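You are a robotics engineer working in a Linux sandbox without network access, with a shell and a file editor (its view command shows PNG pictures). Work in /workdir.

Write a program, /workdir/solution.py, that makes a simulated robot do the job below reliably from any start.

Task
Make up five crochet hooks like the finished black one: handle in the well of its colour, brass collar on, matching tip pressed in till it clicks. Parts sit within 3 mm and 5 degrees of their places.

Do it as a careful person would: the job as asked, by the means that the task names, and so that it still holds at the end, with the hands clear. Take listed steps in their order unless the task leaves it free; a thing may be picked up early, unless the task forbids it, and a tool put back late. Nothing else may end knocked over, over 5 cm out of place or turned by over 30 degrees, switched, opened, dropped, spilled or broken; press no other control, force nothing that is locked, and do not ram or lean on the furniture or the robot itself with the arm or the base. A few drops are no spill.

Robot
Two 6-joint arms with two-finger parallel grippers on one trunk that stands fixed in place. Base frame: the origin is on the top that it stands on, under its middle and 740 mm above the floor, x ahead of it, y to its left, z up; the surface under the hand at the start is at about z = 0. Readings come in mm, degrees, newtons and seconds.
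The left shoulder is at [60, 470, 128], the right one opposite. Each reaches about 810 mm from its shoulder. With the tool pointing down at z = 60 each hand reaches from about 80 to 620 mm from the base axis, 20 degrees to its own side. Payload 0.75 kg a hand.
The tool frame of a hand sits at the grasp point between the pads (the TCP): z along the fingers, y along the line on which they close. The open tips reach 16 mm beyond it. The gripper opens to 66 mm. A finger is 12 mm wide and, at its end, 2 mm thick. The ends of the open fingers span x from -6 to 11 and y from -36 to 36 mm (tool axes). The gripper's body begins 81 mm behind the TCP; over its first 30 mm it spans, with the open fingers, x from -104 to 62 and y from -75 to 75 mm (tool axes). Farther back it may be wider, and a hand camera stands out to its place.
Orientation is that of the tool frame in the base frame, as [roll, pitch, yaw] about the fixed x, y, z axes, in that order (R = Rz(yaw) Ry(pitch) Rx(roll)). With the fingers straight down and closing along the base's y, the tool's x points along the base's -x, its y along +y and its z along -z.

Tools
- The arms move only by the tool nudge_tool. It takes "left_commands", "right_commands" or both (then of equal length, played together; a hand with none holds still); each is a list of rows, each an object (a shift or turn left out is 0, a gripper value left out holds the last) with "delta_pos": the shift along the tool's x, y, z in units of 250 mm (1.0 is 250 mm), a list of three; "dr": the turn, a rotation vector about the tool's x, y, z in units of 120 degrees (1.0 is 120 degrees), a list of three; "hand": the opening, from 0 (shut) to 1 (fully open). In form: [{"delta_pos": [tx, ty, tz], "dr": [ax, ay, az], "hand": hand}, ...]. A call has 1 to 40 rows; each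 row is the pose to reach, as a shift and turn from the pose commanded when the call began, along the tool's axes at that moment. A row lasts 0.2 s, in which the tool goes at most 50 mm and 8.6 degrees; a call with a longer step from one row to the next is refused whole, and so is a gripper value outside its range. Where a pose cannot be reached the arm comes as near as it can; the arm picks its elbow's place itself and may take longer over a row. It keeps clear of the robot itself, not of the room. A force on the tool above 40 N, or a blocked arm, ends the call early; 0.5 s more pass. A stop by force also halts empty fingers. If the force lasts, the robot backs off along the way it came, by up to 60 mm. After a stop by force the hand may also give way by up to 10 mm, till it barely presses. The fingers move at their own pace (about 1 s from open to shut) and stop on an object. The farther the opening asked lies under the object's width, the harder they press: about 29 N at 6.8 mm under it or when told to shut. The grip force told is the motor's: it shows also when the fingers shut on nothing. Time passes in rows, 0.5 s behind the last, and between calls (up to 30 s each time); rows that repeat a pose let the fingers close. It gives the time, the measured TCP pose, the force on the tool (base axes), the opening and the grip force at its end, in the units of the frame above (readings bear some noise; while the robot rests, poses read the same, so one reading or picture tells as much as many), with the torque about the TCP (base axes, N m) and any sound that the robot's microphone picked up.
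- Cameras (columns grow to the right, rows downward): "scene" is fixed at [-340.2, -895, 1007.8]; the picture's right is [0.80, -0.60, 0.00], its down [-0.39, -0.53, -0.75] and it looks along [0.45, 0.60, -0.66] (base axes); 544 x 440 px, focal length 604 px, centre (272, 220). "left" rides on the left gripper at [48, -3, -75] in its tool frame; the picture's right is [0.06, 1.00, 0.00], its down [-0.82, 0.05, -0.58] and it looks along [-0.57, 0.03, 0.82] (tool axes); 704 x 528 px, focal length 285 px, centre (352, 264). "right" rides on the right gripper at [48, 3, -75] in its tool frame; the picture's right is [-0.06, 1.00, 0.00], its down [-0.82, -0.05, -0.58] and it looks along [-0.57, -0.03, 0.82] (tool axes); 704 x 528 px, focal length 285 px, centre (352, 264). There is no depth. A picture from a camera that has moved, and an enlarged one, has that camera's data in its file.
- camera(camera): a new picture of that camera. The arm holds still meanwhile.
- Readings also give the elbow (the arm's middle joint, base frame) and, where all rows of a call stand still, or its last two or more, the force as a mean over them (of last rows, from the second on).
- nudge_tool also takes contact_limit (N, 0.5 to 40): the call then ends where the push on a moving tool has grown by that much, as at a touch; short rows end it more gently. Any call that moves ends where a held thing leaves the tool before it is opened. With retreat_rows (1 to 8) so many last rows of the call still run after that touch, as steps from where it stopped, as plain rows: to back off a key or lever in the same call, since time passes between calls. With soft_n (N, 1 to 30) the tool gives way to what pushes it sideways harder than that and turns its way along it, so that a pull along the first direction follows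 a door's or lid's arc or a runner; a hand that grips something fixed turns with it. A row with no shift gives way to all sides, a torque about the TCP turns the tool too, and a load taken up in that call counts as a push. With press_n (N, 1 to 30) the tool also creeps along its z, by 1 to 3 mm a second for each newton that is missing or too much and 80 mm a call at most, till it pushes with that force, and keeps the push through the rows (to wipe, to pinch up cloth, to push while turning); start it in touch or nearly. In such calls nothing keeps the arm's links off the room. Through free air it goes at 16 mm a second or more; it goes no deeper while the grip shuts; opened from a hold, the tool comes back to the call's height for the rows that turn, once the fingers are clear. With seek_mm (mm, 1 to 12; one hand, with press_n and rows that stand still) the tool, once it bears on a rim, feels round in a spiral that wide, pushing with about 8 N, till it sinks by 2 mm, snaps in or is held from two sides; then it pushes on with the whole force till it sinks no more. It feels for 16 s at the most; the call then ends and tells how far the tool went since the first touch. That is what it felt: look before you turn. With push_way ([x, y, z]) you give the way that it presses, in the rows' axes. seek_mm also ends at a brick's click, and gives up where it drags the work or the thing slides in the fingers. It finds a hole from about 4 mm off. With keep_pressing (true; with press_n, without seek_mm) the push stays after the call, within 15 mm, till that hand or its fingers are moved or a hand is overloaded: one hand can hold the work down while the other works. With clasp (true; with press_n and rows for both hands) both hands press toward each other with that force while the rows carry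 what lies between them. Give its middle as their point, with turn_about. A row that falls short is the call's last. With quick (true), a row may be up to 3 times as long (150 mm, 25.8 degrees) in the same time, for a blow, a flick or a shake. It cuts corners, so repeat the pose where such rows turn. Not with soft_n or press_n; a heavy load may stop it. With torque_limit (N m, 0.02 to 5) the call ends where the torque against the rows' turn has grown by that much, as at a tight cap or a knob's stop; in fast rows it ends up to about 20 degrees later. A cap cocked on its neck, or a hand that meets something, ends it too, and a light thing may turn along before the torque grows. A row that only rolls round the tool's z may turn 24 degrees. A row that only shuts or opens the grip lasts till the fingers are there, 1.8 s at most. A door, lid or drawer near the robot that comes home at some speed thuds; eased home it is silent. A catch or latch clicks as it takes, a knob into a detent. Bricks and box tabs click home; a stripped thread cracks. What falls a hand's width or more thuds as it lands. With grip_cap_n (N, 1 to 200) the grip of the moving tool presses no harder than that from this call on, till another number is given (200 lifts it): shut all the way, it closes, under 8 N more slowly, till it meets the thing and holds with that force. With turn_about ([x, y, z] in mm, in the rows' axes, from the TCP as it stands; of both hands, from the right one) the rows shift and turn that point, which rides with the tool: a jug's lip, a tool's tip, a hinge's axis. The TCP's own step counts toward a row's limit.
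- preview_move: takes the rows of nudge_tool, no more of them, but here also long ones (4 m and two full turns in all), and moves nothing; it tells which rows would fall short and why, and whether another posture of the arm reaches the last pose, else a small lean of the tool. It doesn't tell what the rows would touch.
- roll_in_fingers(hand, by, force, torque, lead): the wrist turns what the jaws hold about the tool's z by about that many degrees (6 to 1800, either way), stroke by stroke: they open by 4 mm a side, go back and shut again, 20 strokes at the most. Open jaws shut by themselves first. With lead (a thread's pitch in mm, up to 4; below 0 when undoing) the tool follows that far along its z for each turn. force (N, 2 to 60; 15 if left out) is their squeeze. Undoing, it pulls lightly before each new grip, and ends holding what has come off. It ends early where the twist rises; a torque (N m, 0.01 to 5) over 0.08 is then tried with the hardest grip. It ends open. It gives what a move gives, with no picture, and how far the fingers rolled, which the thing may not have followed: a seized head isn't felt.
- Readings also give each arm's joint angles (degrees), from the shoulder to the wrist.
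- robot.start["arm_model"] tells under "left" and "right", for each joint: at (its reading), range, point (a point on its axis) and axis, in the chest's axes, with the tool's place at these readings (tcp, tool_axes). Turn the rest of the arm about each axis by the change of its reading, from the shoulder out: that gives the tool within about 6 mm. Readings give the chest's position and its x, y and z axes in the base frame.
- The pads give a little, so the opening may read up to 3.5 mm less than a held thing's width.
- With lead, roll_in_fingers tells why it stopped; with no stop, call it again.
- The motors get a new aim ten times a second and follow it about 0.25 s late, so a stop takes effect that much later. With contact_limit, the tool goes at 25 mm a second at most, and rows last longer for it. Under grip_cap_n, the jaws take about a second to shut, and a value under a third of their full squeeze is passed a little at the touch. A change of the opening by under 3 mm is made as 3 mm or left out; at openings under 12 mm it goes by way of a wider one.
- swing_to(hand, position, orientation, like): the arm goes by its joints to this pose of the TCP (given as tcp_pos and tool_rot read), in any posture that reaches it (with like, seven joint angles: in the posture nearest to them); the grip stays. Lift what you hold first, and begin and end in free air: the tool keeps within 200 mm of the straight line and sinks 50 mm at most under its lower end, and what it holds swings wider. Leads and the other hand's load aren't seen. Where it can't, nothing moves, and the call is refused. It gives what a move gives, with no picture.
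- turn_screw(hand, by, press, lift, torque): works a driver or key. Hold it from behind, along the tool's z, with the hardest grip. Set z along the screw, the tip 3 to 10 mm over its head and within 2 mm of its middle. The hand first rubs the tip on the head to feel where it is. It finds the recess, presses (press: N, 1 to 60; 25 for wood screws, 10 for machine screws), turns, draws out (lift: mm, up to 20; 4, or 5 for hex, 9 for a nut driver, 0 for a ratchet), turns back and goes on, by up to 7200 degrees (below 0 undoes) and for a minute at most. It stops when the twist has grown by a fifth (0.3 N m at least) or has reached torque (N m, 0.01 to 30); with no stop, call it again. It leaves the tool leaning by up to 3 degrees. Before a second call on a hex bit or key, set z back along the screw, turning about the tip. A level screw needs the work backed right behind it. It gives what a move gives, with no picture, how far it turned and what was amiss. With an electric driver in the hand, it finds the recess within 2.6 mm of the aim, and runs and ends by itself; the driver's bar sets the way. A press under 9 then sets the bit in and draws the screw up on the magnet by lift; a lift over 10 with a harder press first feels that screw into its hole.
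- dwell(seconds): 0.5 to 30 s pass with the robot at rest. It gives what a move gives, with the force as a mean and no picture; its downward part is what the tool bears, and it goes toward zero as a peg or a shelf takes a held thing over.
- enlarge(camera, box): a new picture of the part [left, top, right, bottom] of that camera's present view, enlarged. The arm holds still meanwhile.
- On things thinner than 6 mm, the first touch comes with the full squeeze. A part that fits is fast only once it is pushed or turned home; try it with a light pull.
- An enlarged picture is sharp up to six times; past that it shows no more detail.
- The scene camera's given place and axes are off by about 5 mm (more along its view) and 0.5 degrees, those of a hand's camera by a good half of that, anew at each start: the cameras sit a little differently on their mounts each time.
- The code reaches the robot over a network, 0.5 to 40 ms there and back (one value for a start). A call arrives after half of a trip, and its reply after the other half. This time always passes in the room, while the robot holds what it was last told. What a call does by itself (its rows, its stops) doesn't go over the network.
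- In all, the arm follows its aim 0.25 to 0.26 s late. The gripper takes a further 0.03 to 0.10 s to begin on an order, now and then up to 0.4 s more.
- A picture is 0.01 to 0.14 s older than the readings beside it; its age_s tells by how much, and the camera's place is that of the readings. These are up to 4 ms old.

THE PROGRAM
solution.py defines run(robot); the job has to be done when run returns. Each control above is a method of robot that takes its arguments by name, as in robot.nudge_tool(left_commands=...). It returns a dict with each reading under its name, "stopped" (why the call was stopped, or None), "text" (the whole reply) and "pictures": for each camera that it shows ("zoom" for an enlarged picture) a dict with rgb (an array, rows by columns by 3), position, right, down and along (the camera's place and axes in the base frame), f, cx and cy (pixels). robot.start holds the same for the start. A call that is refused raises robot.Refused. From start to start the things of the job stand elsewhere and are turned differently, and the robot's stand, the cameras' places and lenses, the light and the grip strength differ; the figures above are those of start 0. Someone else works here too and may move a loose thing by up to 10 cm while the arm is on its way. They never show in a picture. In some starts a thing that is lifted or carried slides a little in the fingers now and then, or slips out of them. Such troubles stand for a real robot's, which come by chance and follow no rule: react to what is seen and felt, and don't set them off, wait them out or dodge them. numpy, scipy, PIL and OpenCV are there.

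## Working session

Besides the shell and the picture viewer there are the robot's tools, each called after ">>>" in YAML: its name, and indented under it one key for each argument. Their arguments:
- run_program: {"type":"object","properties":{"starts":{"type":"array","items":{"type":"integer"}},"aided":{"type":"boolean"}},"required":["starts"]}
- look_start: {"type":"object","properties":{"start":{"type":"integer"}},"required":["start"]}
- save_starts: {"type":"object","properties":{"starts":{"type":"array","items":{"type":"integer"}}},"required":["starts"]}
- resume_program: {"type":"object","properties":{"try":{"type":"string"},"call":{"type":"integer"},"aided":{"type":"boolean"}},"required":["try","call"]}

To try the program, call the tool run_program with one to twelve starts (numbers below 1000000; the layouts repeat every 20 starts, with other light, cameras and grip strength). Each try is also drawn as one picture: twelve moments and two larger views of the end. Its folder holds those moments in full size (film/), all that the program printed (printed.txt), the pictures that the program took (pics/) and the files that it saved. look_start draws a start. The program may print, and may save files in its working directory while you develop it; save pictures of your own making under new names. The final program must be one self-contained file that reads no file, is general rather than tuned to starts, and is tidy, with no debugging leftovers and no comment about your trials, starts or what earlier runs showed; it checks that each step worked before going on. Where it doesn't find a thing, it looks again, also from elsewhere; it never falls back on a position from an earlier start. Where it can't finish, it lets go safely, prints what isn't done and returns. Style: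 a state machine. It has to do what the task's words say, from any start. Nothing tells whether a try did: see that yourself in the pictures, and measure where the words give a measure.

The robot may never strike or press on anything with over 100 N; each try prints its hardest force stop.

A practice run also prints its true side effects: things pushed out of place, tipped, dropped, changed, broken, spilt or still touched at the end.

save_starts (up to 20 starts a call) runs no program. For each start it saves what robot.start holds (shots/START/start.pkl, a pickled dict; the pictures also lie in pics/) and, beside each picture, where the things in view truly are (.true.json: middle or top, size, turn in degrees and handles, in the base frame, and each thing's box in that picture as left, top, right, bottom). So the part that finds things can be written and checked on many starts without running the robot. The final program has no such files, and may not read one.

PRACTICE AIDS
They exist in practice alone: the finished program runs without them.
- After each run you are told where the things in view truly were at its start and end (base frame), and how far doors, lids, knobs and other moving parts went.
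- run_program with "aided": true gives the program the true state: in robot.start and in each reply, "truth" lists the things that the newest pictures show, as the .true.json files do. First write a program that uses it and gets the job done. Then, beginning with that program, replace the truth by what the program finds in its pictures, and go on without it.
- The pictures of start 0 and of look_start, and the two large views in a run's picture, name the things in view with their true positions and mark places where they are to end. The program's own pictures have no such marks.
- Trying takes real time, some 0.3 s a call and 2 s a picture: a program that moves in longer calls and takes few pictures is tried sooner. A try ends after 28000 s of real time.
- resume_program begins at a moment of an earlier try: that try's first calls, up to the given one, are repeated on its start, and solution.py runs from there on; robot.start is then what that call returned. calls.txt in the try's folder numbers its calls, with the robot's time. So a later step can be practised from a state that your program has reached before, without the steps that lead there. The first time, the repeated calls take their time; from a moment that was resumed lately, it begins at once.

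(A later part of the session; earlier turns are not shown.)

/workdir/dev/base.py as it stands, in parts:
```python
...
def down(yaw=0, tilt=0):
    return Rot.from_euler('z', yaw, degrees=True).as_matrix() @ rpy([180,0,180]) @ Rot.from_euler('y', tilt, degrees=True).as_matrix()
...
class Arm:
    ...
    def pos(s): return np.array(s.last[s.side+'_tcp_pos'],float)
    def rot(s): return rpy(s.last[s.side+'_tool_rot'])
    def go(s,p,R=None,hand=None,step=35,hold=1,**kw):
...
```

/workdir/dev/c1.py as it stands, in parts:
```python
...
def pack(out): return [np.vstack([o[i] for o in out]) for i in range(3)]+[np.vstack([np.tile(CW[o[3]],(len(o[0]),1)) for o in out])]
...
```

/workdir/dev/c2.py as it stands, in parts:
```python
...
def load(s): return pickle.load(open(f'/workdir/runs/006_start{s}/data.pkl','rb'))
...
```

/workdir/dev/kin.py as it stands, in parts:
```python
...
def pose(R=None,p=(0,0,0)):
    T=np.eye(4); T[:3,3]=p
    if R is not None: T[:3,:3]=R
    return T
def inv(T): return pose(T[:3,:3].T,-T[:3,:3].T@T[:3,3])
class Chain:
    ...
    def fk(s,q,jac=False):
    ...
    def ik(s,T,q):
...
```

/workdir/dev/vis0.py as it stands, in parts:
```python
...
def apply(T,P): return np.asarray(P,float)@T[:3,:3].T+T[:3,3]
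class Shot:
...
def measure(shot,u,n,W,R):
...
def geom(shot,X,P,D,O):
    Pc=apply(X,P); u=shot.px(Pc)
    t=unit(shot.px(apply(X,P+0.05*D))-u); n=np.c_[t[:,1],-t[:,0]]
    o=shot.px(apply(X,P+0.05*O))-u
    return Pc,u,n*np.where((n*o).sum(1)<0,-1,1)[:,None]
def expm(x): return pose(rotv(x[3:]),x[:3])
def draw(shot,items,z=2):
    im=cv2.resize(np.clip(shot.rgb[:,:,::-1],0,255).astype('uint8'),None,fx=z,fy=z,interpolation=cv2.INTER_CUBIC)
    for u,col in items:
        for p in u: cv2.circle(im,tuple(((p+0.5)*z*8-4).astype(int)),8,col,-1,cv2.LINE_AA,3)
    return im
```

```bash
cd /workdir/dev; cat > c3.py <<'EOF'
from c2 import *
res=pickle.load(open('res.pkl','rb'))
def tool(start,side): 
    p=start['pictures'][side]; Tc=Shot(p).T
    return inv(pose(Rot.from_euler('xyz',start[side+'_tool_rot'],degrees=True).as_matrix(),start[side+'_tcp_pos']))@Tc
def logm(T): return np.r_[T[:3,3],Rot.from_matrix(T[:3,:3]).as_rotvec()]
def grav(ch,q):
    T,J,P=ch.fk(q,True); A=J[3:].T; g=np.array([0,0,-1.])
    pts=[(P[1]+P[2])/2,(P[2]+P[4])/2,(P[4]+T[:3,3])/2+T[:3,0]*-10]; m=[0.8,0.7,0.8]; first=[1,2,5]
    return np.array([sum(mm*A[j]@np.cross(p-P[j],g) for p,mm,f in zip(pts,m,first) if f>=j) for j in range(6)])/100
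if __name__=='__main__':
  for s in [1,2,9]:
    d=load(s); st=d['start']
    for side in ['left','right']:
        ch=Chain(st,side); M=tool(st,side); q=ch.q0; obs=[]
        for i,e in enumerate(d['D']):
            if e['side']!=side or (s,i) not in res: continue
            kind,Tc,X,Tw=res[s,i]
            q=ch.ik(Tc@inv(M),q); obs.append((i,kind,q,X,Tw,grav(ch,q),ch.ik(e['cmd'],q)))
        def f(x,o):
            r=[]
            for i,kind,q,X,Tw,g,qc in o:
                e=x[18:21] if kind=='S' else x[21:24]
                Tt=Tw@expm(np.r_[e[:2],0,0,0,e[2]])@inv(X)@inv(M@expm(x[6:12]))
                Tm=ch.fk(q+x[:6]+g*x[12:18]); r.append(np.r_[(Tt-Tm)[:3,3],200*Rot.from_matrix(Tt[:3,:3]@Tm[:3,:3].T).as_rotvec()])
            return np.array(r)
        o=[a for a in obs if a[0]<18]
        sg=np.r_[[.04]*6,3,3,3,.005,.005,.005,[.01]*6,.4,.4,.005,.4,.4,.005]
        x=least_squares(lambda x:np.r_[f(x,o).ravel(),x/sg],np.zeros(24),x_scale=sg).x
        print(s,side,'off',np.degrees(x[:6]).round(2),'mount',x[6:9].round(1),np.degrees(x[9:12]).round(2),'comp',np.degrees(x[12:18]).round(2),'rms',f(x,o).std(0).round(2))
        if side=='right' and s==2:
            q17=o[-1][2]
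            for a in obs[9:]:
                i,kind,q,X,Tw,g,qc=a; r=f(x,[a])[0]; J=ch.fk(q,True)[1]; J[3:]*=200
                print(d['D'][i]['tag'],'cmd-read',np.degrees(qc-q).round(2),'dread',np.degrees(q-q17).round(2),'res',r[:3].round(1),np.degrees(r[3:]/200).round(2))
EOF
python3 c3.py
```

```text
1 left off [-0.76 -0.21  0.13  1.48  0.2   1.61] mount [-1.6 -0.9 -5.7] [ 0.13 -0.31 -0.24] comp [ 0.   -0.01 -0.09  0.39  0.18 -0.  ] rms [0.59 0.34 0.6  0.25 0.51 0.26]
1 right off [ 1.   -0.9   1.11 -0.7  -1.89 -2.04] mount [-1.7  2.9  1.7] [-0.38 -0.28 -0.22] comp [ 0.    0.08 -0.08  0.14  0.04 -0.  ] rms [0.55 0.82 0.65 1.49 0.54 0.41]
2 left off [ 1.69 -1.31  0.66 -1.68 -3.8  -0.06] mount [-0.8 -0.3 -3.5] [-0.16  0.22  0.17] comp [-0.    0.11  0.1   0.8   0.06 -0.  ] rms [1.11 1.57 1.09 0.86 0.68 0.4 ]
2 right off [ 0.71  0.25 -3.11 -1.32  0.24 -0.86] mount [-0.4  0.4  0.9] [0.21 0.18 0.11] comp [-0.    0.12  0.69 -0.   -0.13  0.  ] rms [1.36 1.28 0.86 2.16 1.48 0.25]
S cmd-read [-0.11 -1.75  0.15  0.57 -0.34 -0.01] dread [0. 0. 0. 0. 0. 0.] res [0.8 2.  0.8] [-0.82  0.19 -0.01]
S0 cmd-read [-0.06 -1.66 -0.07  0.62 -0.12 -0.2 ] dread [ 1.54 -0.09  0.22 -0.05 -0.21  0.19] res [0.7 1.8 0.3] [-0.94  0.22  0.01]
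S0 cmd-read [-0.48 -1.59 -0.1   0.71 -0.15 -0.24] dread [ 0.85 -0.16  0.25 -0.14 -0.19  0.23] res [0.2 1.9 0.3] [-0.83  0.18  0.08]
S0 cmd-read [-0.28 -1.54 -0.18  0.6   0.03 -0.2 ] dread [-0.31 -0.21  0.34 -0.04 -0.37  0.19] res [0.8 1.7 0.6] [-0.74  0.13  0.01]
S0 cmd-read [-0.31 -1.51 -0.2   0.64 -0.03 -0.15] dread [-1.41 -0.24  0.36 -0.07 -0.31  0.14] res [0.7 1.5 0.7] [-0.76  0.15  0.01]
S0 cmd-read [-0.2  -1.51 -0.14  0.65 -0.06 -0.26] dread [-0.39 -0.23  0.29 -0.09 -0.28  0.25] res [1.  1.7 0.5] [-0.89  0.27 -0.  ]
S0 cmd-read [ 0.04 -1.47 -0.11  0.62 -0.27 -0.22] dread [ 0.33 -0.28  0.26 -0.06 -0.07  0.21] res [0.7 1.6 0.3] [-0.84  0.2   0.  ]
S1 cmd-read [-0.21  0.02 -0.09  0.6  -0.27 -0.01] dread [ 0.09 -0.17  0.24 -0.03 -0.06  0.  ] res [0.9 1.9 0.4] [-0.9   0.27 -0.02]
S1 cmd-read [-0.18 -1.1  -0.07  0.58 -0.24  0.  ] dread [ 0.06 -0.17  0.22 -0.01 -0.1  -0.01] res [0.9 1.8 0.3] [-0.87  0.22 -0.  ]
S1 cmd-read [-0.17 -2.06 -0.02  0.47 -0.25 -0.01] dread [ 0.05 -0.17  0.17  0.1  -0.09 -0.  ] res [0.7 1.6 0.4] [-0.79  0.22  0.01]
S1 cmd-read [-0.15 -2.1  -0.03  0.57 -0.25  0.01] dread [ 0.04 -1.25  0.18  0.   -0.09 -0.02] res [0.7 2.  0.6] [-0.87  0.17  0.01]
S1 cmd-read [-0.19 -0.99  0.02  0.61 -0.02  0.01] dread [ 0.08 -1.24  0.13 -0.04 -0.31 -0.02] res [0.7 1.5 0.5] [-0.72  0.17 -0.01]
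S1 cmd-read [-0.22 -0.04  0.02  0.56 -0.01 -0.01] dread [ 0.1  -1.23  0.13  0.01 -0.32  0.  ] res [1.1 1.7 0.6] [-0.85  0.25 -0.02]
S2 cmd-read [-0.25 -0.53  0.48  0.59  0.   -0.02] dread [ 0.13 -1.22  1.27 -0.02 -0.34  0.01] res [0.7 1.3 0.2] [-0.78  0.17 -0.01]
S2 cmd-read [-0.23 -0.53 -0.24  0.59 -0.   -0.  ] dread [ 0.11 -1.22  0.87 -0.03 -0.34 -0.01] res [0.5 1.3 0.3] [-0.76  0.17 -0.01]
S2 cmd-read [-0.22 -0.54 -0.03  0.58 -0.36 -0.  ] dread [ 0.11 -1.21 -0.3  -0.01  0.02 -0.01] res [0.8 1.6 0.3] [-0.73  0.17 -0.  ]
S2 cmd-read [-0.23 -0.57 -0.26  0.62 -0.34 -0.02] dread [ 0.11 -1.18 -1.19 -0.06  0.    0.01] res [0.9 1.8 0.4] [-0.76  0.2   0.  ]
S2 cmd-read [-0.21 -0.55  0.16  0.55  0.04  0.01] dread [ 0.1  -1.2  -0.49  0.02 -0.37 -0.02] res [0.6 1.7 0.5] [-0.73  0.11 -0.01]
S2 cmd-read [-0.24 -0.57  0.13  0.58  0.02 -0.01] dread [ 0.13 -1.18  0.5  -0.01 -0.36  0.  ] res [0.7 1.6 0.8] [-0.69  0.08 -0.01]
S3 cmd-read [-0.33 -0.54 -0.36  0.75 -0.08 -0.07] dread [ 0.21 -1.2   0.51  2.32 -0.26  0.06] res [1.3 1.9 0.3] [-0.9   0.17 -0.02]
S3 cmd-read [-0.35 -0.57 -0.29  0.3  -0.07 -0.42] dread [ 0.23 -1.18  0.44  1.02 -0.27  0.41] res [0.8 1.2 0.4] [-0.66  0.16 -0.01]
S3 cmd-read [-0.28 -0.56 -0.28  0.45 -0.11 -0.38] dread [ 0.17 -1.19  0.43 -0.63 -0.22  0.37] res [0.  1.3 0.6] [-0.56  0.06 -0.  ]
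S3 cmd-read [-0.29 -0.56 -0.2   0.42 -0.17 -0.37] dread [ 0.18 -1.18  0.35 -2.36 -0.16  0.36] res [0.3 1.  0.4] [-0.56  0.07  0.02]
S3 cmd-read [-0.29 -0.53 -0.23  0.82 -0.02 -0.36] dread [ 0.17 -1.22  0.39 -1.01 -0.32  0.35] res [0.8 2.  0.4] [-0.82  0.17 -0.  ]
S3 cmd-read [-0.31 -0.56 -0.21  0.78 -0.02 -0.41] dread [ 0.2  -1.19  0.36  0.54 -0.31  0.4 ] res [0.8 1.8 0.5] [-0.77  0.18  0.  ]
S4 cmd-read [-0.24 -0.58 -0.19  0.29  0.1  -0.37] dread [ 0.12 -1.17  0.34  0.27  2.06  0.36] res [0.7 1.6 0.5] [-0.76  0.18 -0.  ]
S4 cmd-read [-0.23 -0.58 -0.13  0.61 -0.46 -0.38] dread [ 0.11 -1.16  0.29 -0.04  0.87  0.37] res [0.8 1.9 0.3] [-0.88  0.25 -0.01]
S4 cmd-read [-0.25 -0.57 -0.2   0.6  -0.26 -0.4 ] dread [ 0.14 -1.18  0.35 -0.03 -0.83  0.39] res [0.6 1.3 0.5] [-0.62  0.1   0.01]
S4 cmd-read [-0.25 -0.53 -0.22  0.52 -0.48 -0.41] dread [ 0.13 -1.21  0.37  0.04 -2.36  0.4 ] res [1.3 2.  0.4] [-0.83  0.24  0.  ]
S4 cmd-read [-0.22 -0.56 -0.19  0.58  0.38 -0.41] dread [ 0.11 -1.19  0.34 -0.01 -1.46  0.4 ] res [0.8 1.5 0.4] [-0.72  0.11 -0.01]
S4 cmd-read [-0.19 -0.57 -0.19  0.65  0.12 -0.39] dread [ 0.08 -1.18  0.34 -0.09  0.29  0.38] res [0.6 1.9 0.5] [-0.84  0.19 -0.02]
S5 cmd-read [-0.23 -0.55 -0.21  0.55 -0.21 -0.  ] dread [ 0.11 -1.2   0.36  0.01 -0.13  2.99] res [0.9 1.6 0.4] [-0.71  0.14  0.01]
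S5 cmd-read [-0.22 -0.57 -0.17  0.55 -0.19 -0.59] dread [ 0.11 -1.18  0.32  0.02 -0.15  1.48] res [0.9 1.4 0.4] [-0.71  0.15 -0.04]
S5 cmd-read [-0.17 -0.58 -0.12  0.55 -0.21 -0.37] dread [ 0.05 -1.17  0.27  0.02 -0.12 -0.54] res [0.7 1.9 0.3] [-0.83  0.2  -0.  ]
S5 cmd-read [-0.19 -0.59 -0.11  0.54 -0.19 -0.62] dread [ 0.08 -1.16  0.26  0.03 -0.14 -2.39] res [0.7 1.5 0.4] [-0.72  0.16  0.  ]
S5 cmd-read [-0.17 -0.57 -0.15  0.55 -0.16  0.08] dread [ 0.06 -1.18  0.31  0.02 -0.18 -0.99] res [0.9 2.5 0.6] [-0.96  0.26  0.  ]
S5 cmd-read [-0.21 -0.59 -0.08  0.55 -0.18 -0.01] dread [ 0.1  -1.16  0.23  0.02 -0.16  0.9 ] res [0.7 1.6 0.5] [-0.77  0.14 -0.  ]
9 left off [ 0.94  0.49 -0.68 -3.08  0.32 -1.35] mount [ 3.1 -0.6  9.9] [0.05 0.15 0.1 ] comp [-0.   -0.03  0.15 -0.13 -0.12 -0.  ] rms [0.28 0.45 0.27 0.42 0.29 0.29]
9 right off [ 0.75  1.41 -0.84 -2.28  1.56 -1.15] mount [1.9 1.9 4.1] [0.09 0.11 0.04] comp [ 0.   -0.07 -0.03 -0.51 -0.21  0.  ] rms [0.57 0.57 0.63 1.   0.74 0.09]
```

```bash
cd /workdir; cat > dev/e5.py <<'EOF'
def run(robot):
    import io,contextlib
    R=Arm(robot,'right'); L=Arm(robot,'left'); ch=Chain(robot.start,'right'); D=[]
    def mv(q,n=1,hold=0,tag=''):
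        T=ch.fk(q); d=R.R.T@(T[:3,3]-R.p); rv=Rot.from_matrix(R.R.T@T[:3,:3]).as_rotvec(degrees=True)
        rows=[{'delta_pos':list(d*i/n/250),'dr':list(rv*i/n/120)} for i in list(range(1,n+1))+[n]*hold]
        R.last=robot.nudge_tool(right_commands=rows); R.p=T[:3,3]; R.R=T[:3,:3]
        D.append((tag,q.copy(),pose(R.rot(),R.pos()),R.last['right_joint angles'],R.last['right_wrist_force'],R.last['time']))
    with contextlib.redirect_stdout(io.StringIO()):
        L.go(L.p*[1,1,0]+[0,0,250]); L.go([350,400,260],down(0))
        for site in ([300,-180,230],[330,-40,220]):
            R.go(site,down(60)); q0=ch.ik(pose(R.R,R.p),np.radians(np.array(R.last['right_joint angles'])[ch.live]))
            for k in range(8): mv(q0,tag='still')
            amp=np.radians([0.1,0.25,0.12,0.12,0.12,0.12])
            for k in list(range(0,10))+list(range(10,-10,-1))+list(range(-10,1)): mv(q0+amp*k,n=1,tag='ramp')
            for rep in range(3):
                for z in [25,12,6,3,0,-3]:
                    mv(ch.ik(pose(down(60),np.array(site)+[0,0,z]),q0),n=3,hold=1,tag='z%d'%z)
    pickle.dump(dict(D=D,start={k:v for k,v in robot.start.items() if k!='pictures'}),open('data.pkl','wb'))
EOF
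cat dev/base.py dev/kin.py dev/e5.py > solution.py
```

```text
(no output)
```

>>> run_program:
  starts: [4,10]

```text
start 4: the program ran to its end; ended at 124 s after 138 calls; force stops 0; side effects: none; picture: runs/007_start4/film.png
truly, at the start (base frame, mm): hook stand middle [287.0, -200.0, 20.0], turned -10.0 degrees; hook handle middle [367.0, 151.0, 57.0], turned -108.0 degrees; brass collar middle [271.0, -365.0, 25.0], turned -95.0 degrees; hook handle middle [291.0, 208.0, 57.0], turned -108.0 degrees; brass collar middle [266.0, -413.0, 25.0], turned -95.0 degrees; hook handle middle [253.0, 94.0, 57.0], turned -108.0 degrees; brass collar middle [262.0, -460.0, 25.0], turned -95.0 degrees; brass collar middle [257.0, -508.0, 25.0], turned -95.0 degrees; hook handle middle [272.0, 151.0, 57.0], turned -108.0 degrees; brass collar middle [253.0, -556.0, 25.0], turned -95.0 degrees; hook tip middle [326.0, -467.0, 46.0], turned -95.0 degrees; hook tip middle [378.0, -507.0, 46.0], turned -95.0 degrees; hook tip middle [320.0, -536.0, 46.0], turned -95.0 degrees; hook tip middle [333.0, -397.0, 46.0], turned -95.0 degrees; hook tip middle [384.0, -437.0, 46.0], turned -95.0 degrees; hook tip board middle [316.0, -466.0, 10.0], turned -95.0 degrees
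truly, at the end (base frame, mm): hook stand middle [287.0, -200.0, 20.0], turned -10.0 degrees; hook handle middle [367.0, 151.0, 57.0], turned -108.0 degrees; brass collar middle [271.0, -365.0, 25.0], turned -95.0 degrees; hook handle middle [291.0, 208.0, 57.0], turned -108.0 degrees; brass collar middle [266.0, -413.0, 25.0], turned -95.0 degrees; hook handle middle [253.0, 94.0, 57.0], turned -108.0 degrees; brass collar middle [262.0, -460.0, 25.0], turned -95.0 degrees; hook handle middle [348.0, 94.0, 57.0], turned -108.0 degrees; brass collar middle [257.0, -508.0, 25.0], turned -95.0 degrees; hook handle middle [272.0, 151.0, 57.0], turned -108.0 degrees; brass collar middle [253.0, -556.0, 25.0], turned -95.0 degrees; hook tip middle [326.0, -467.0, 46.0], turned -95.0 degrees; hook tip middle [378.0, -507.0, 46.0], turned -95.0 degrees; hook tip middle [320.0, -536.0, 46.0], turned -95.0 degrees; hook tip middle [333.0, -397.0, 46.0], turned -95.0 degrees; hook tip middle [384.0, -437.0, 46.0], turned -95.0 degrees

start 10: the program ran to its end; ended at 127 s after 138 calls; force stops 0; side effects: none; picture: runs/007_start10/film.png
truly, at the start (base frame, mm): hook stand middle [305.0, -193.0, 20.0], turned 167.0 degrees; hook handle middle [315.0, 89.0, 57.0], turned -91.0 degrees; brass collar middle [211.0, -443.0, 25.0], turned -84.0 degrees; hook handle middle [225.0, 121.0, 57.0], turned -91.0 degrees; brass collar middle [216.0, -491.0, 25.0], turned -84.0 degrees; hook handle middle [223.0, 1.0, 57.0], turned -91.0 degrees; brass collar middle [221.0, -538.0, 25.0], turned -84.0 degrees; hook handle middle [313.0, 29.0, 57.0], turned -91.0 degrees; brass collar middle [226.0, -586.0, 25.0], turned -84.0 degrees; hook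 handle middle [224.0, 61.0, 57.0], turned -91.0 degrees; brass collar middle [231.0, -634.0, 25.0], turned -84.0 degrees; hook tip middle [286.0, -531.0, 46.0], turned -84.0 degrees; hook tip middle [344.0, -560.0, 46.0], turned -84.0 degrees; hook tip middle [293.0, -601.0, 46.0], turned -84.0 degrees; hook tip middle [278.0, -462.0, 46.0], turned -84.0 degrees; hook tip middle [337.0, -491.0, 46.0], turned -84.0 degrees
truly, at the end (base frame, mm): hook stand middle [305.0, -193.0, 20.0], turned 167.0 degrees; hook handle middle [315.0, 89.0, 57.0], turned -91.0 degrees; brass collar middle [211.0, -443.0, 25.0], turned -84.0 degrees; brass collar middle [216.0, -491.0, 25.0], turned -84.0 degrees; hook handle middle [223.0, 1.0, 57.0], turned -91.0 degrees; brass collar middle [221.0, -538.0, 25.0], turned -84.0 degrees; hook handle middle [313.0, 29.0, 57.0], turned -91.0 degrees; brass collar middle [226.0, -586.0, 25.0], turned -84.0 degrees; hook handle middle [224.0, 61.0, 57.0], turned -91.0 degrees; brass collar middle [231.0, -634.0, 25.0], turned -84.0 degrees; hook tip middle [286.0, -531.0, 46.0], turned -84.0 degrees; hook tip middle [344.0, -560.0, 46.0], turned -84.0 degrees; hook tip middle [293.0, -601.0, 46.0], turned -84.0 degrees; hook tip middle [278.0, -462.0, 46.0], turned -84.0 degrees; hook tip middle [337.0, -491.0, 46.0], turned -84.0 degrees; handle board middle [269.0, 60.0, 10.0], turned -91.0 degrees
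```

```bash
cd /workdir/dev; python3 -c "import matplotlib; print(matplotlib.__version__)"; cat > plot.py <<'EOF'
import numpy as np, cv2
def panel(series,title='',w=400,h=250,xy=False):
    im=np.full((h,w,3),255,'uint8'); cols=[(0,0,200),(0,140,0),(200,0,0),(0,140,200),(160,0,160),(100,100,100)]
    S=[np.array(s,float) if xy else np.c_[np.arange(len(s)),s] for s in series]
    A=np.vstack(S); lo=A.min(0); hi=A.max(0)+1e-9
    tr=lambda p:np.c_[10+(p[:,0]-lo[0])/(hi[0]-lo[0])*(w-20),h-10-(p[:,1]-lo[1])/(hi[1]-lo[1])*(h-35)].astype(np.int32)
    cv2.polylines(im,[tr(np.array([[lo[0],0],[hi[0],0]]))],False,(200,200,200))
    for s,c in zip(S,cols):
        cv2.polylines(im,[tr(s)],False,c,1,cv2.LINE_AA)
        for p in tr(s): cv2.circle(im,tuple(p),2,c,-1)
    cv2.putText(im,'%s y[%.2f,%.2f]'%(title,lo[1],hi[1]),(5,15),0,0.45,(0,0,0),1,cv2.LINE_AA); cv2.rectangle(im,(0,0),(w-1,h-1),(0,0,0))
    return im
EOF
cat > c4.py <<'EOF'
from kin import *; from plot import *; import pickle,glob
np.set_printoptions(suppress=True,linewidth=200)
rows=[]
for f in sorted(glob.glob('../runs/007*/data.pkl')):
    d=pickle.load(open(f,'rb')); ch=Chain(d['start'],'right'); D=d['D']
    Q=np.degrees([ch.ik(e[2],e[1]) for e in D]); C=np.degrees([e[1] for e in D]); J=np.array([e[3] for e in D])[:,ch.live]
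    print('ik-reading',np.abs(Q-J).max(0).round(2))
    h=len(D)//2
    for a in(0,h):
        rows.append(np.hstack([panel([C[a:a+49,j]-C[a,j],Q[a:a+49,j]-C[a,j]],'j%d'%(j+1),270,200) for j in range(6)]))
        print(np.array([e[2][:3,3]-ch.fk(e[1])[:3,3] for e in D[a+49:a+h]]).round(1).reshape(3,-1))
cv2.imwrite('/tmp/a.png',np.vstack(rows))
EOF
python3 c4.py
```

```text
ik-reading [0.08 0.19 0.32 0.1  0.2  0.11]
[[ 0.1 -1.6 -1.   1.6 -0.1  3.2  1.7  0.1  3.1  2.1  0.6  2.8  1.1  0.3  0.3  0.9  0.3  0.9]
 [-0.6 -1.3 -2.5  0.5  0.2  0.5  0.4  0.4 -0.1  0.7  0.7  1.5  1.1  0.9  3.2  1.2  0.8  2.5]
 [ 0.  -0.8 -2.6  1.4  0.1  0.5  1.1 -0.2 -0.4  1.3 -0.1  0.2  1.9  0.3  2.1  1.5  0.4  1.3]]
[[  1.3  -1.   -1.9   3.9   3.4 -17.7   3.4   2.2 -16.5   3.2   3.2 -15.2   3.1   2.8 -16.7   3.1   3.1 -16.8]
 [  0.8  -0.2  -0.9   3.2   3.4 -17.1   3.1   3.9 -16.3   2.7   3.7 -16.6   2.4   3.  -16.1   2.4   3.  -17. ]
 [  0.2   0.2  -0.3   2.4   3.5 -16.5   2.    2.8 -16.6   2.6   3.4 -15.3   2.8   3.5 -17.2   2.5   3.3 -18.2]]
ik-reading [0.1  0.14 0.24 0.09 0.14 0.11]
[[ 0.2 -1.  -1.3  1.1 -0.3  2.   0.7 -0.4  0.5  0.8 -0.2  0.3  0.9  0.   0.6  0.8 -0.1  0.5]
 [-0.1 -1.  -2.   0.7  0.2  1.6  0.8  0.1  0.8  0.6 -0.1  0.2  1.   0.2  0.2  1.   0.3  0.5]
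 [-0.1 -0.7 -1.8  0.8  0.1  0.9  0.9  0.3  0.6  0.7  0.   0.1  0.7  0.4  0.6  0.7  0.4  0.2]]
[[  1.1   1.   -0.5   2.9   3.5 -21.    2.8   3.3 -20.1   2.3   3.  -20.9   2.4   3.  -20.7   3.    3.3 -19.4]
 [  0.7   0.4  -1.1   3.    3.4 -21.    2.5   3.4 -20.5   2.4   2.9 -20.1   2.3   2.9 -20.3   2.2   2.9 -20.8]
 [  0.9   0.9  -1.1   2.5   3.4 -21.    2.5   3.4 -20.3   2.1   3.3 -19.9   2.2   3.2 -20.8   2.    3.1 -20.2]]Traceback (most recent call last):
  File "<string>", line 1, in <module>
    import matplotlib; print(matplotlib.__version__)
    ^^^^^^^^^^^^^^^^^
ModuleNotFoundError: No module named 'matplotlib'
```

View /tmp/a.png

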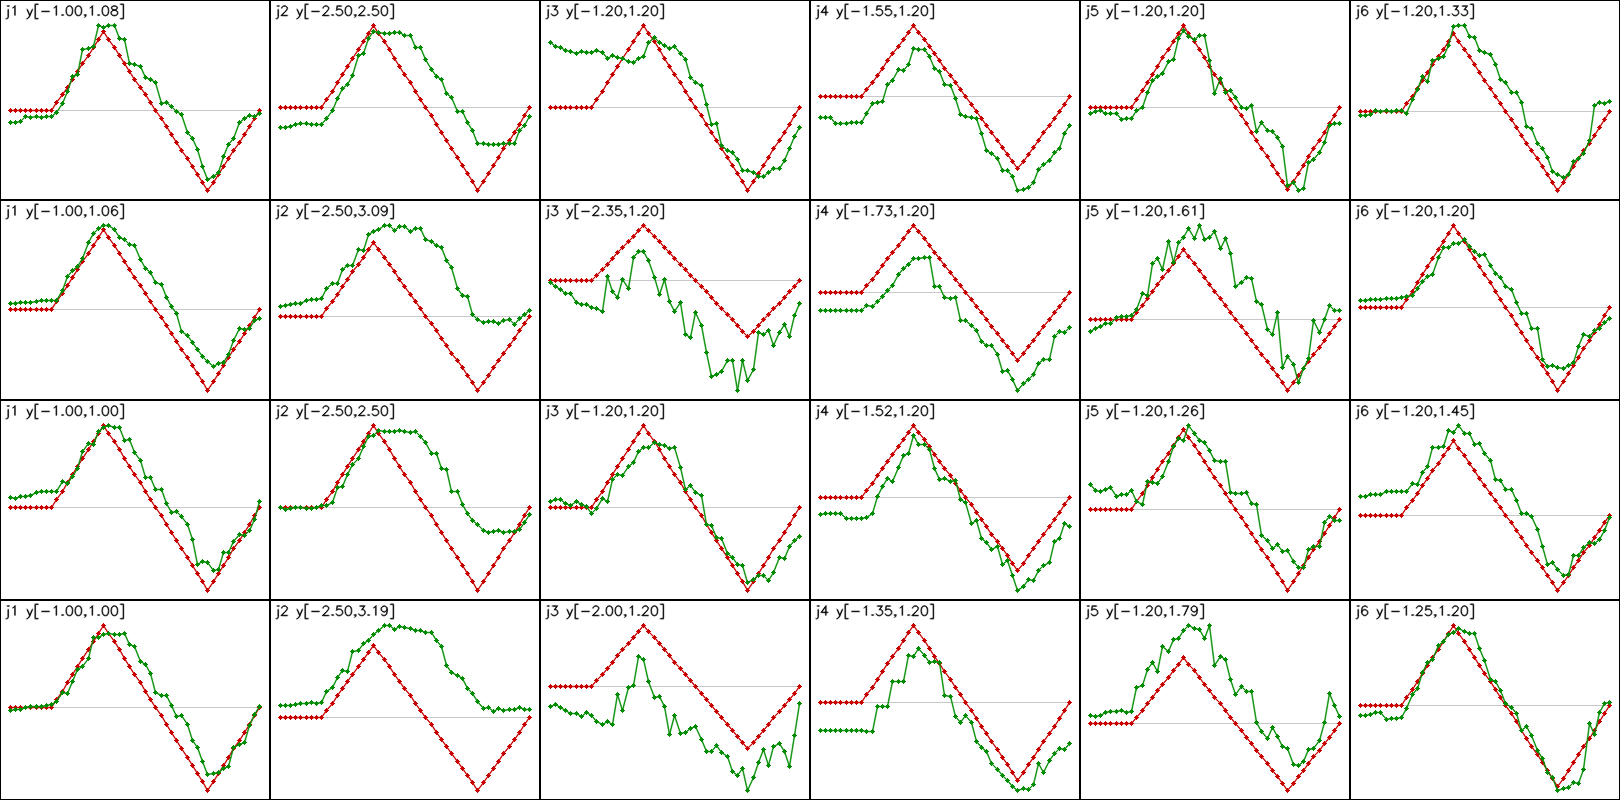

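```bash
cd /workdir/dev; cat > c4.py <<'EOF'
from kin import *; from plot import *; import pickle,glob
np.set_printoptions(suppress=True,linewidth=200)
for f in sorted(glob.glob('../runs/007*/data.pkl'))[:1]:
    d=pickle.load(open(f,'rb')); ch=Chain(d['start'],'right'); D=d['D']
    h=len(D)//2
    for i in list(range(h,h+8,3))+list(range(h+46,h+63)):
        e=D[i]; q=ch.ik(e[2],e[1]); print(e[0],np.degrees(e[1]).round(1),np.degrees(q-e[1]).round(2),(e[2][:3,3]-ch.fk(e[1])[:3,3]).round(1),e[4],round(e[5]-D[i-1][5],2))
EOF
python3 c4.py
```

```text
still [ 57.9  34.2  41.   -0.  104.9  -2.2] [ 0.08  0.33 -0.04 -0.31 -0.2   0.1 ] [ 1.   0.9 -2.7] [-11.9, -20.3, -11.4] 2.4
still [ 57.9  34.2  41.   -0.  104.9  -2.2] [ 0.1   0.44 -0.28 -0.31 -0.07  0.12] [ 1.   1.2 -2.5] [-9.9, -17.0, -9.3] 0.7
still [ 57.9  34.2  41.   -0.  104.9  -2.2] [ 0.11  0.55 -0.52 -0.31  0.05  0.13] [ 1.   1.5 -2.3] [-9.1, -14.5, -7.1] 0.7
ramp [ 57.7  33.7  40.8  -0.2 104.7  -2.4] [-0.03  0.43 -0.96 -0.44  0.48 -0.07] [ 2.  -0.1  1. ] [-5.6, -9.3, -3.9] 0.7
ramp [ 57.8  33.9  40.9  -0.1 104.8  -2.3] [-0.03  0.32 -0.63 -0.58  0.27 -0.09] [ 2.4 -0.4  0.4] [-7.5, -11.1, -4.6] 0.7
ramp [ 57.9  34.2  41.   -0.  104.9  -2.2] [-0.11  0.21 -0.48 -0.62  0.15 -0.17] [ 3.  -0.9  0.6] [5.1, 7.0, 7.9] 0.8
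z25 [ 57.9  37.9  29.2  -0.  112.9  -2.2] [ 0.05 -0.36  1.06 -0.65 -0.62  0.01] [ 1.3 -1.  -1.9] [-12.6, -20.3, -12.3] 1.3
z12 [ 57.9  35.5  36.1  -0.  108.4  -2.2] [ 0.05  2.54 -0.99 -0.6   0.33 -0.04] [  3.9   3.4 -17.7] [15.6, 24.7, 10.0] 1.3
z6 [ 57.9  34.8  38.7  -0.  106.6  -2.2] [ 0.03  2.19 -0.59 -0.59  0.28 -0.04] [  3.4   2.2 -16.5] [16.0, 24.6, 9.1] 1.4
z3 [ 57.9  34.5  39.9  -0.  105.7  -2.2] [ 0.1   2.37 -1.16 -0.58  0.48  0.04] [  3.2   3.2 -15.2] [14.2, 22.4, 9.8] 1.3
z0 [ 57.9  34.2  41.   -0.  104.9  -2.2] [ 0.09  2.36 -0.84 -0.58  0.37  0.04] [  3.1   2.8 -16.7] [15.3, 22.8, 8.2] 1.3
z-3 [ 57.9  33.9  42.1  -0.  104.1  -2.2] [ 0.11  2.34 -0.79 -0.58  0.23  0.07] [  3.1   3.1 -16.8] [11.0, 17.5, 6.6] 1.4
z25 [ 57.9  37.9  29.2  -0.  112.9  -2.2] [ 0.11  0.09  0.02 -0.55 -0.03 -0.  ] [ 0.8 -0.2 -0.9] [-12.9, -20.8, -12.6] 1.3
z12 [ 57.9  35.5  36.1  -0.  108.4  -2.2] [ 0.12  2.46 -0.96 -0.59  0.38  0.03] [  3.2   3.4 -17.1] [16.3, 23.6, 10.3] 1.3
z6 [ 57.9  34.8  38.7  -0.  106.6  -2.2] [ 0.16  2.73 -1.61 -0.59  0.75  0.08] [  3.1   3.9 -16.3] [15.8, 24.3, 9.6] 1.3
z3 [ 57.9  34.5  39.9  -0.  105.7  -2.2] [ 0.18  2.56 -1.23 -0.58  0.55  0.12] [  2.7   3.7 -16.6] [15.2, 23.4, 10.1] 1.4
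z0 [ 57.9  34.2  41.   -0.  104.9  -2.2] [ 0.17  2.33 -0.92 -0.58  0.47  0.12] [  2.4   3.  -16.1] [15.4, 22.9, 8.9] 1.3
z-3 [ 57.9  33.9  42.1  -0.  104.1  -2.2] [ 0.17  2.28 -0.64 -0.58  0.25  0.13] [  2.4   3.  -17. ] [15.5, 22.7, 9.6] 1.3
z25 [ 57.9  37.9  29.2  -0.  112.9  -2.2] [ 0.19  0.25 -0.39 -0.55  0.23  0.08] [ 0.2  0.2 -0.3] [-13.9, -21.3, -13.3] 1.4
z12 [ 57.9  35.5  36.1  -0.  108.4  -2.2] [ 0.2   2.39 -0.95 -0.59  0.45  0.11] [  2.4   3.5 -16.5] [15.4, 24.8, 10.0] 1.3
```

```bash
cd /workdir/dev; cat > c5.py <<'EOF'
from c3 import *
def fmodel(p,w):
    xa,xb,zt,ux,uy,lx,ly,th=p; out=[]
    for s in(-1,1):
        A=np.array([xa,s*w/2,zt]);B=np.array([xb,s*w/2,zt]); A2=A+[0,s*th,0]
        out.append((*seg(A+(B-A)*.15,A+(B-A)*.85,[0,-s,0],8),'dark'))
        d=np.array([ux,s*uy,-1]); out.append((*seg(A2+d*2,A2+d*26,[1,0,1],12),'dark'))
        d=np.array([lx,s*ly,-1]); out.append((*seg(B+d*2,B+d*22,[0,-s,0],12),'dark'))
    return pack(out)
def c2(sh,X,M,R):
    Pc,u,n=geom(sh,X,*M[:3]); off,sc=measure(sh,u,n,M[3],R); return sc>0.15,u+n*off[:,None],n
p=np.array([7.7,-2,15.5,.25,.4,-.35,.08,1.]); S=[]
Ms={'left':[],'right':[]}
for s in range(20):
    st=pickle.load(open(f'../shots/{s}/start.pkl','rb'))
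    for side in Ms:
        M=tool(st,side); Ms[side].append(logm(M)); S.append([Shot(st['pictures'][side]),inv(M),66.,np.zeros(6)])
for side in Ms: print(np.mean(Ms[side],0).round(4),np.std(Ms[side],0).round(4))
d=load(2); M=tool(d['start'],'right'); extra=[[Shot(d['D'][-3]['pic']),inv(M),19.5,None]]
for R in(16,12,8,4,2,2):
    for e in S:
        sh,X,w,x=e; Mo=fmodel(p,w); ok,v,n=c2(sh,X@expm(x),Mo,R)
        e[3]=least_squares(lambda x:np.r_[((sh.px(apply(X@expm(x),Mo[0][ok]))-v[ok])*n[ok]).sum(1),x[:3]/30,x[3:]/0.004],x,loss='cauchy',f_scale=R/4).x
    A=S+[[extra[0][0],extra[0][1],19.5,S[5][3]]]*4
    C=[c2(sh,X@expm(x),fmodel(p,w),R) for sh,X,w,x in A]
    free=[1,3,5,7]
    def f(y):
        q=p.copy(); q[free]=y
        return np.concatenate([((sh.px(apply(X@expm(x),fmodel(q,w)[0][ok]))-v[ok])*n[ok]).sum(1) for (sh,X,w,x),(ok,v,n) in zip(A,C)])
    r=least_squares(f,p[free],loss='cauchy',f_scale=R/4); p[free]=r.x
    xs=np.array([e[3] for e in S]); print(p.round(3),np.median(np.abs(r.fun)).round(2),xs.mean(0).round(3),xs.std(0).round(3))
print(xs[[2,3,4,5,18,19]].round(3))
ims=[draw(sh,[(geom(sh,X@expm(x),*fmodel(p,w)[:3])[1],(255,0,0))],1)[160:300,170:540] for sh,X,w,x in A[:19]+A[-1:]]
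cv2.imwrite('/tmp/a.png',np.vstack([np.hstack(ims[i*4:i*4+4]) for i in range(5)]))
EOF
python3 c5.py
```

```text
[ 47.4177  -2.9287 -76.474   -0.4897  -0.4614   1.4596] [0.4581 0.3877 0.2466 0.0007 0.0011 0.001 ]
[ 47.317    2.7769 -75.6585  -0.4689  -0.4974   1.5745] [0.6978 0.6134 0.1151 0.0009 0.001  0.0011]
[ 7.7   -2.238 15.5    0.22   0.4   -0.31   0.08   2.821] 0.2 [ 1.077 -0.027 -0.924  0.     0.011 -0.   ] [2.615 1.852 2.995 0.002 0.029 0.004]
[ 7.7   -1.997 15.5    0.215  0.4   -0.319  0.08   2.958] 0.11 [ 1.014 -0.043 -0.706 -0.     0.002 -0.   ] [2.686 1.901 3.227 0.001 0.001 0.003]
[ 7.7   -1.921 15.5    0.213  0.4   -0.321  0.08   2.996] 0.08 [ 0.984 -0.041 -0.6   -0.     0.001 -0.   ] [2.676 1.898 3.22  0.001 0.001 0.003]
[ 7.7   -1.9   15.5    0.212  0.4   -0.321  0.08   3.011] 0.07 [ 0.978 -0.039 -0.55  -0.     0.001 -0.   ] [2.678 1.893 3.221 0.001 0.001 0.004]
[ 7.7   -1.899 15.5    0.211  0.4   -0.321  0.08   2.997] 0.07 [ 0.98  -0.038 -0.532 -0.     0.001 -0.   ] [2.679 1.883 3.221 0.002 0.002 0.004]
[ 7.7   -1.902 15.5    0.211  0.4   -0.321  0.08   2.98 ] 0.07 [ 0.985 -0.038 -0.528  0.     0.001 -0.   ] [2.679 1.883 3.22  0.002 0.002 0.004]
[[-3.749  2.482  4.782  0.    -0.    -0.001]
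 [ 4.865  1.489 -1.308 -0.008  0.003 -0.   ]
 [ 0.2   -0.253  1.888  0.009  0.001 -0.001]
 [ 0.863  0.975 -0.315  0.001 -0.    -0.012]
 [ 3.822 -4.046 -8.815  0.003  0.001 -0.   ]
 [ 3.577 -1.076 -3.525  0.001  0.001 -0.002]]
```

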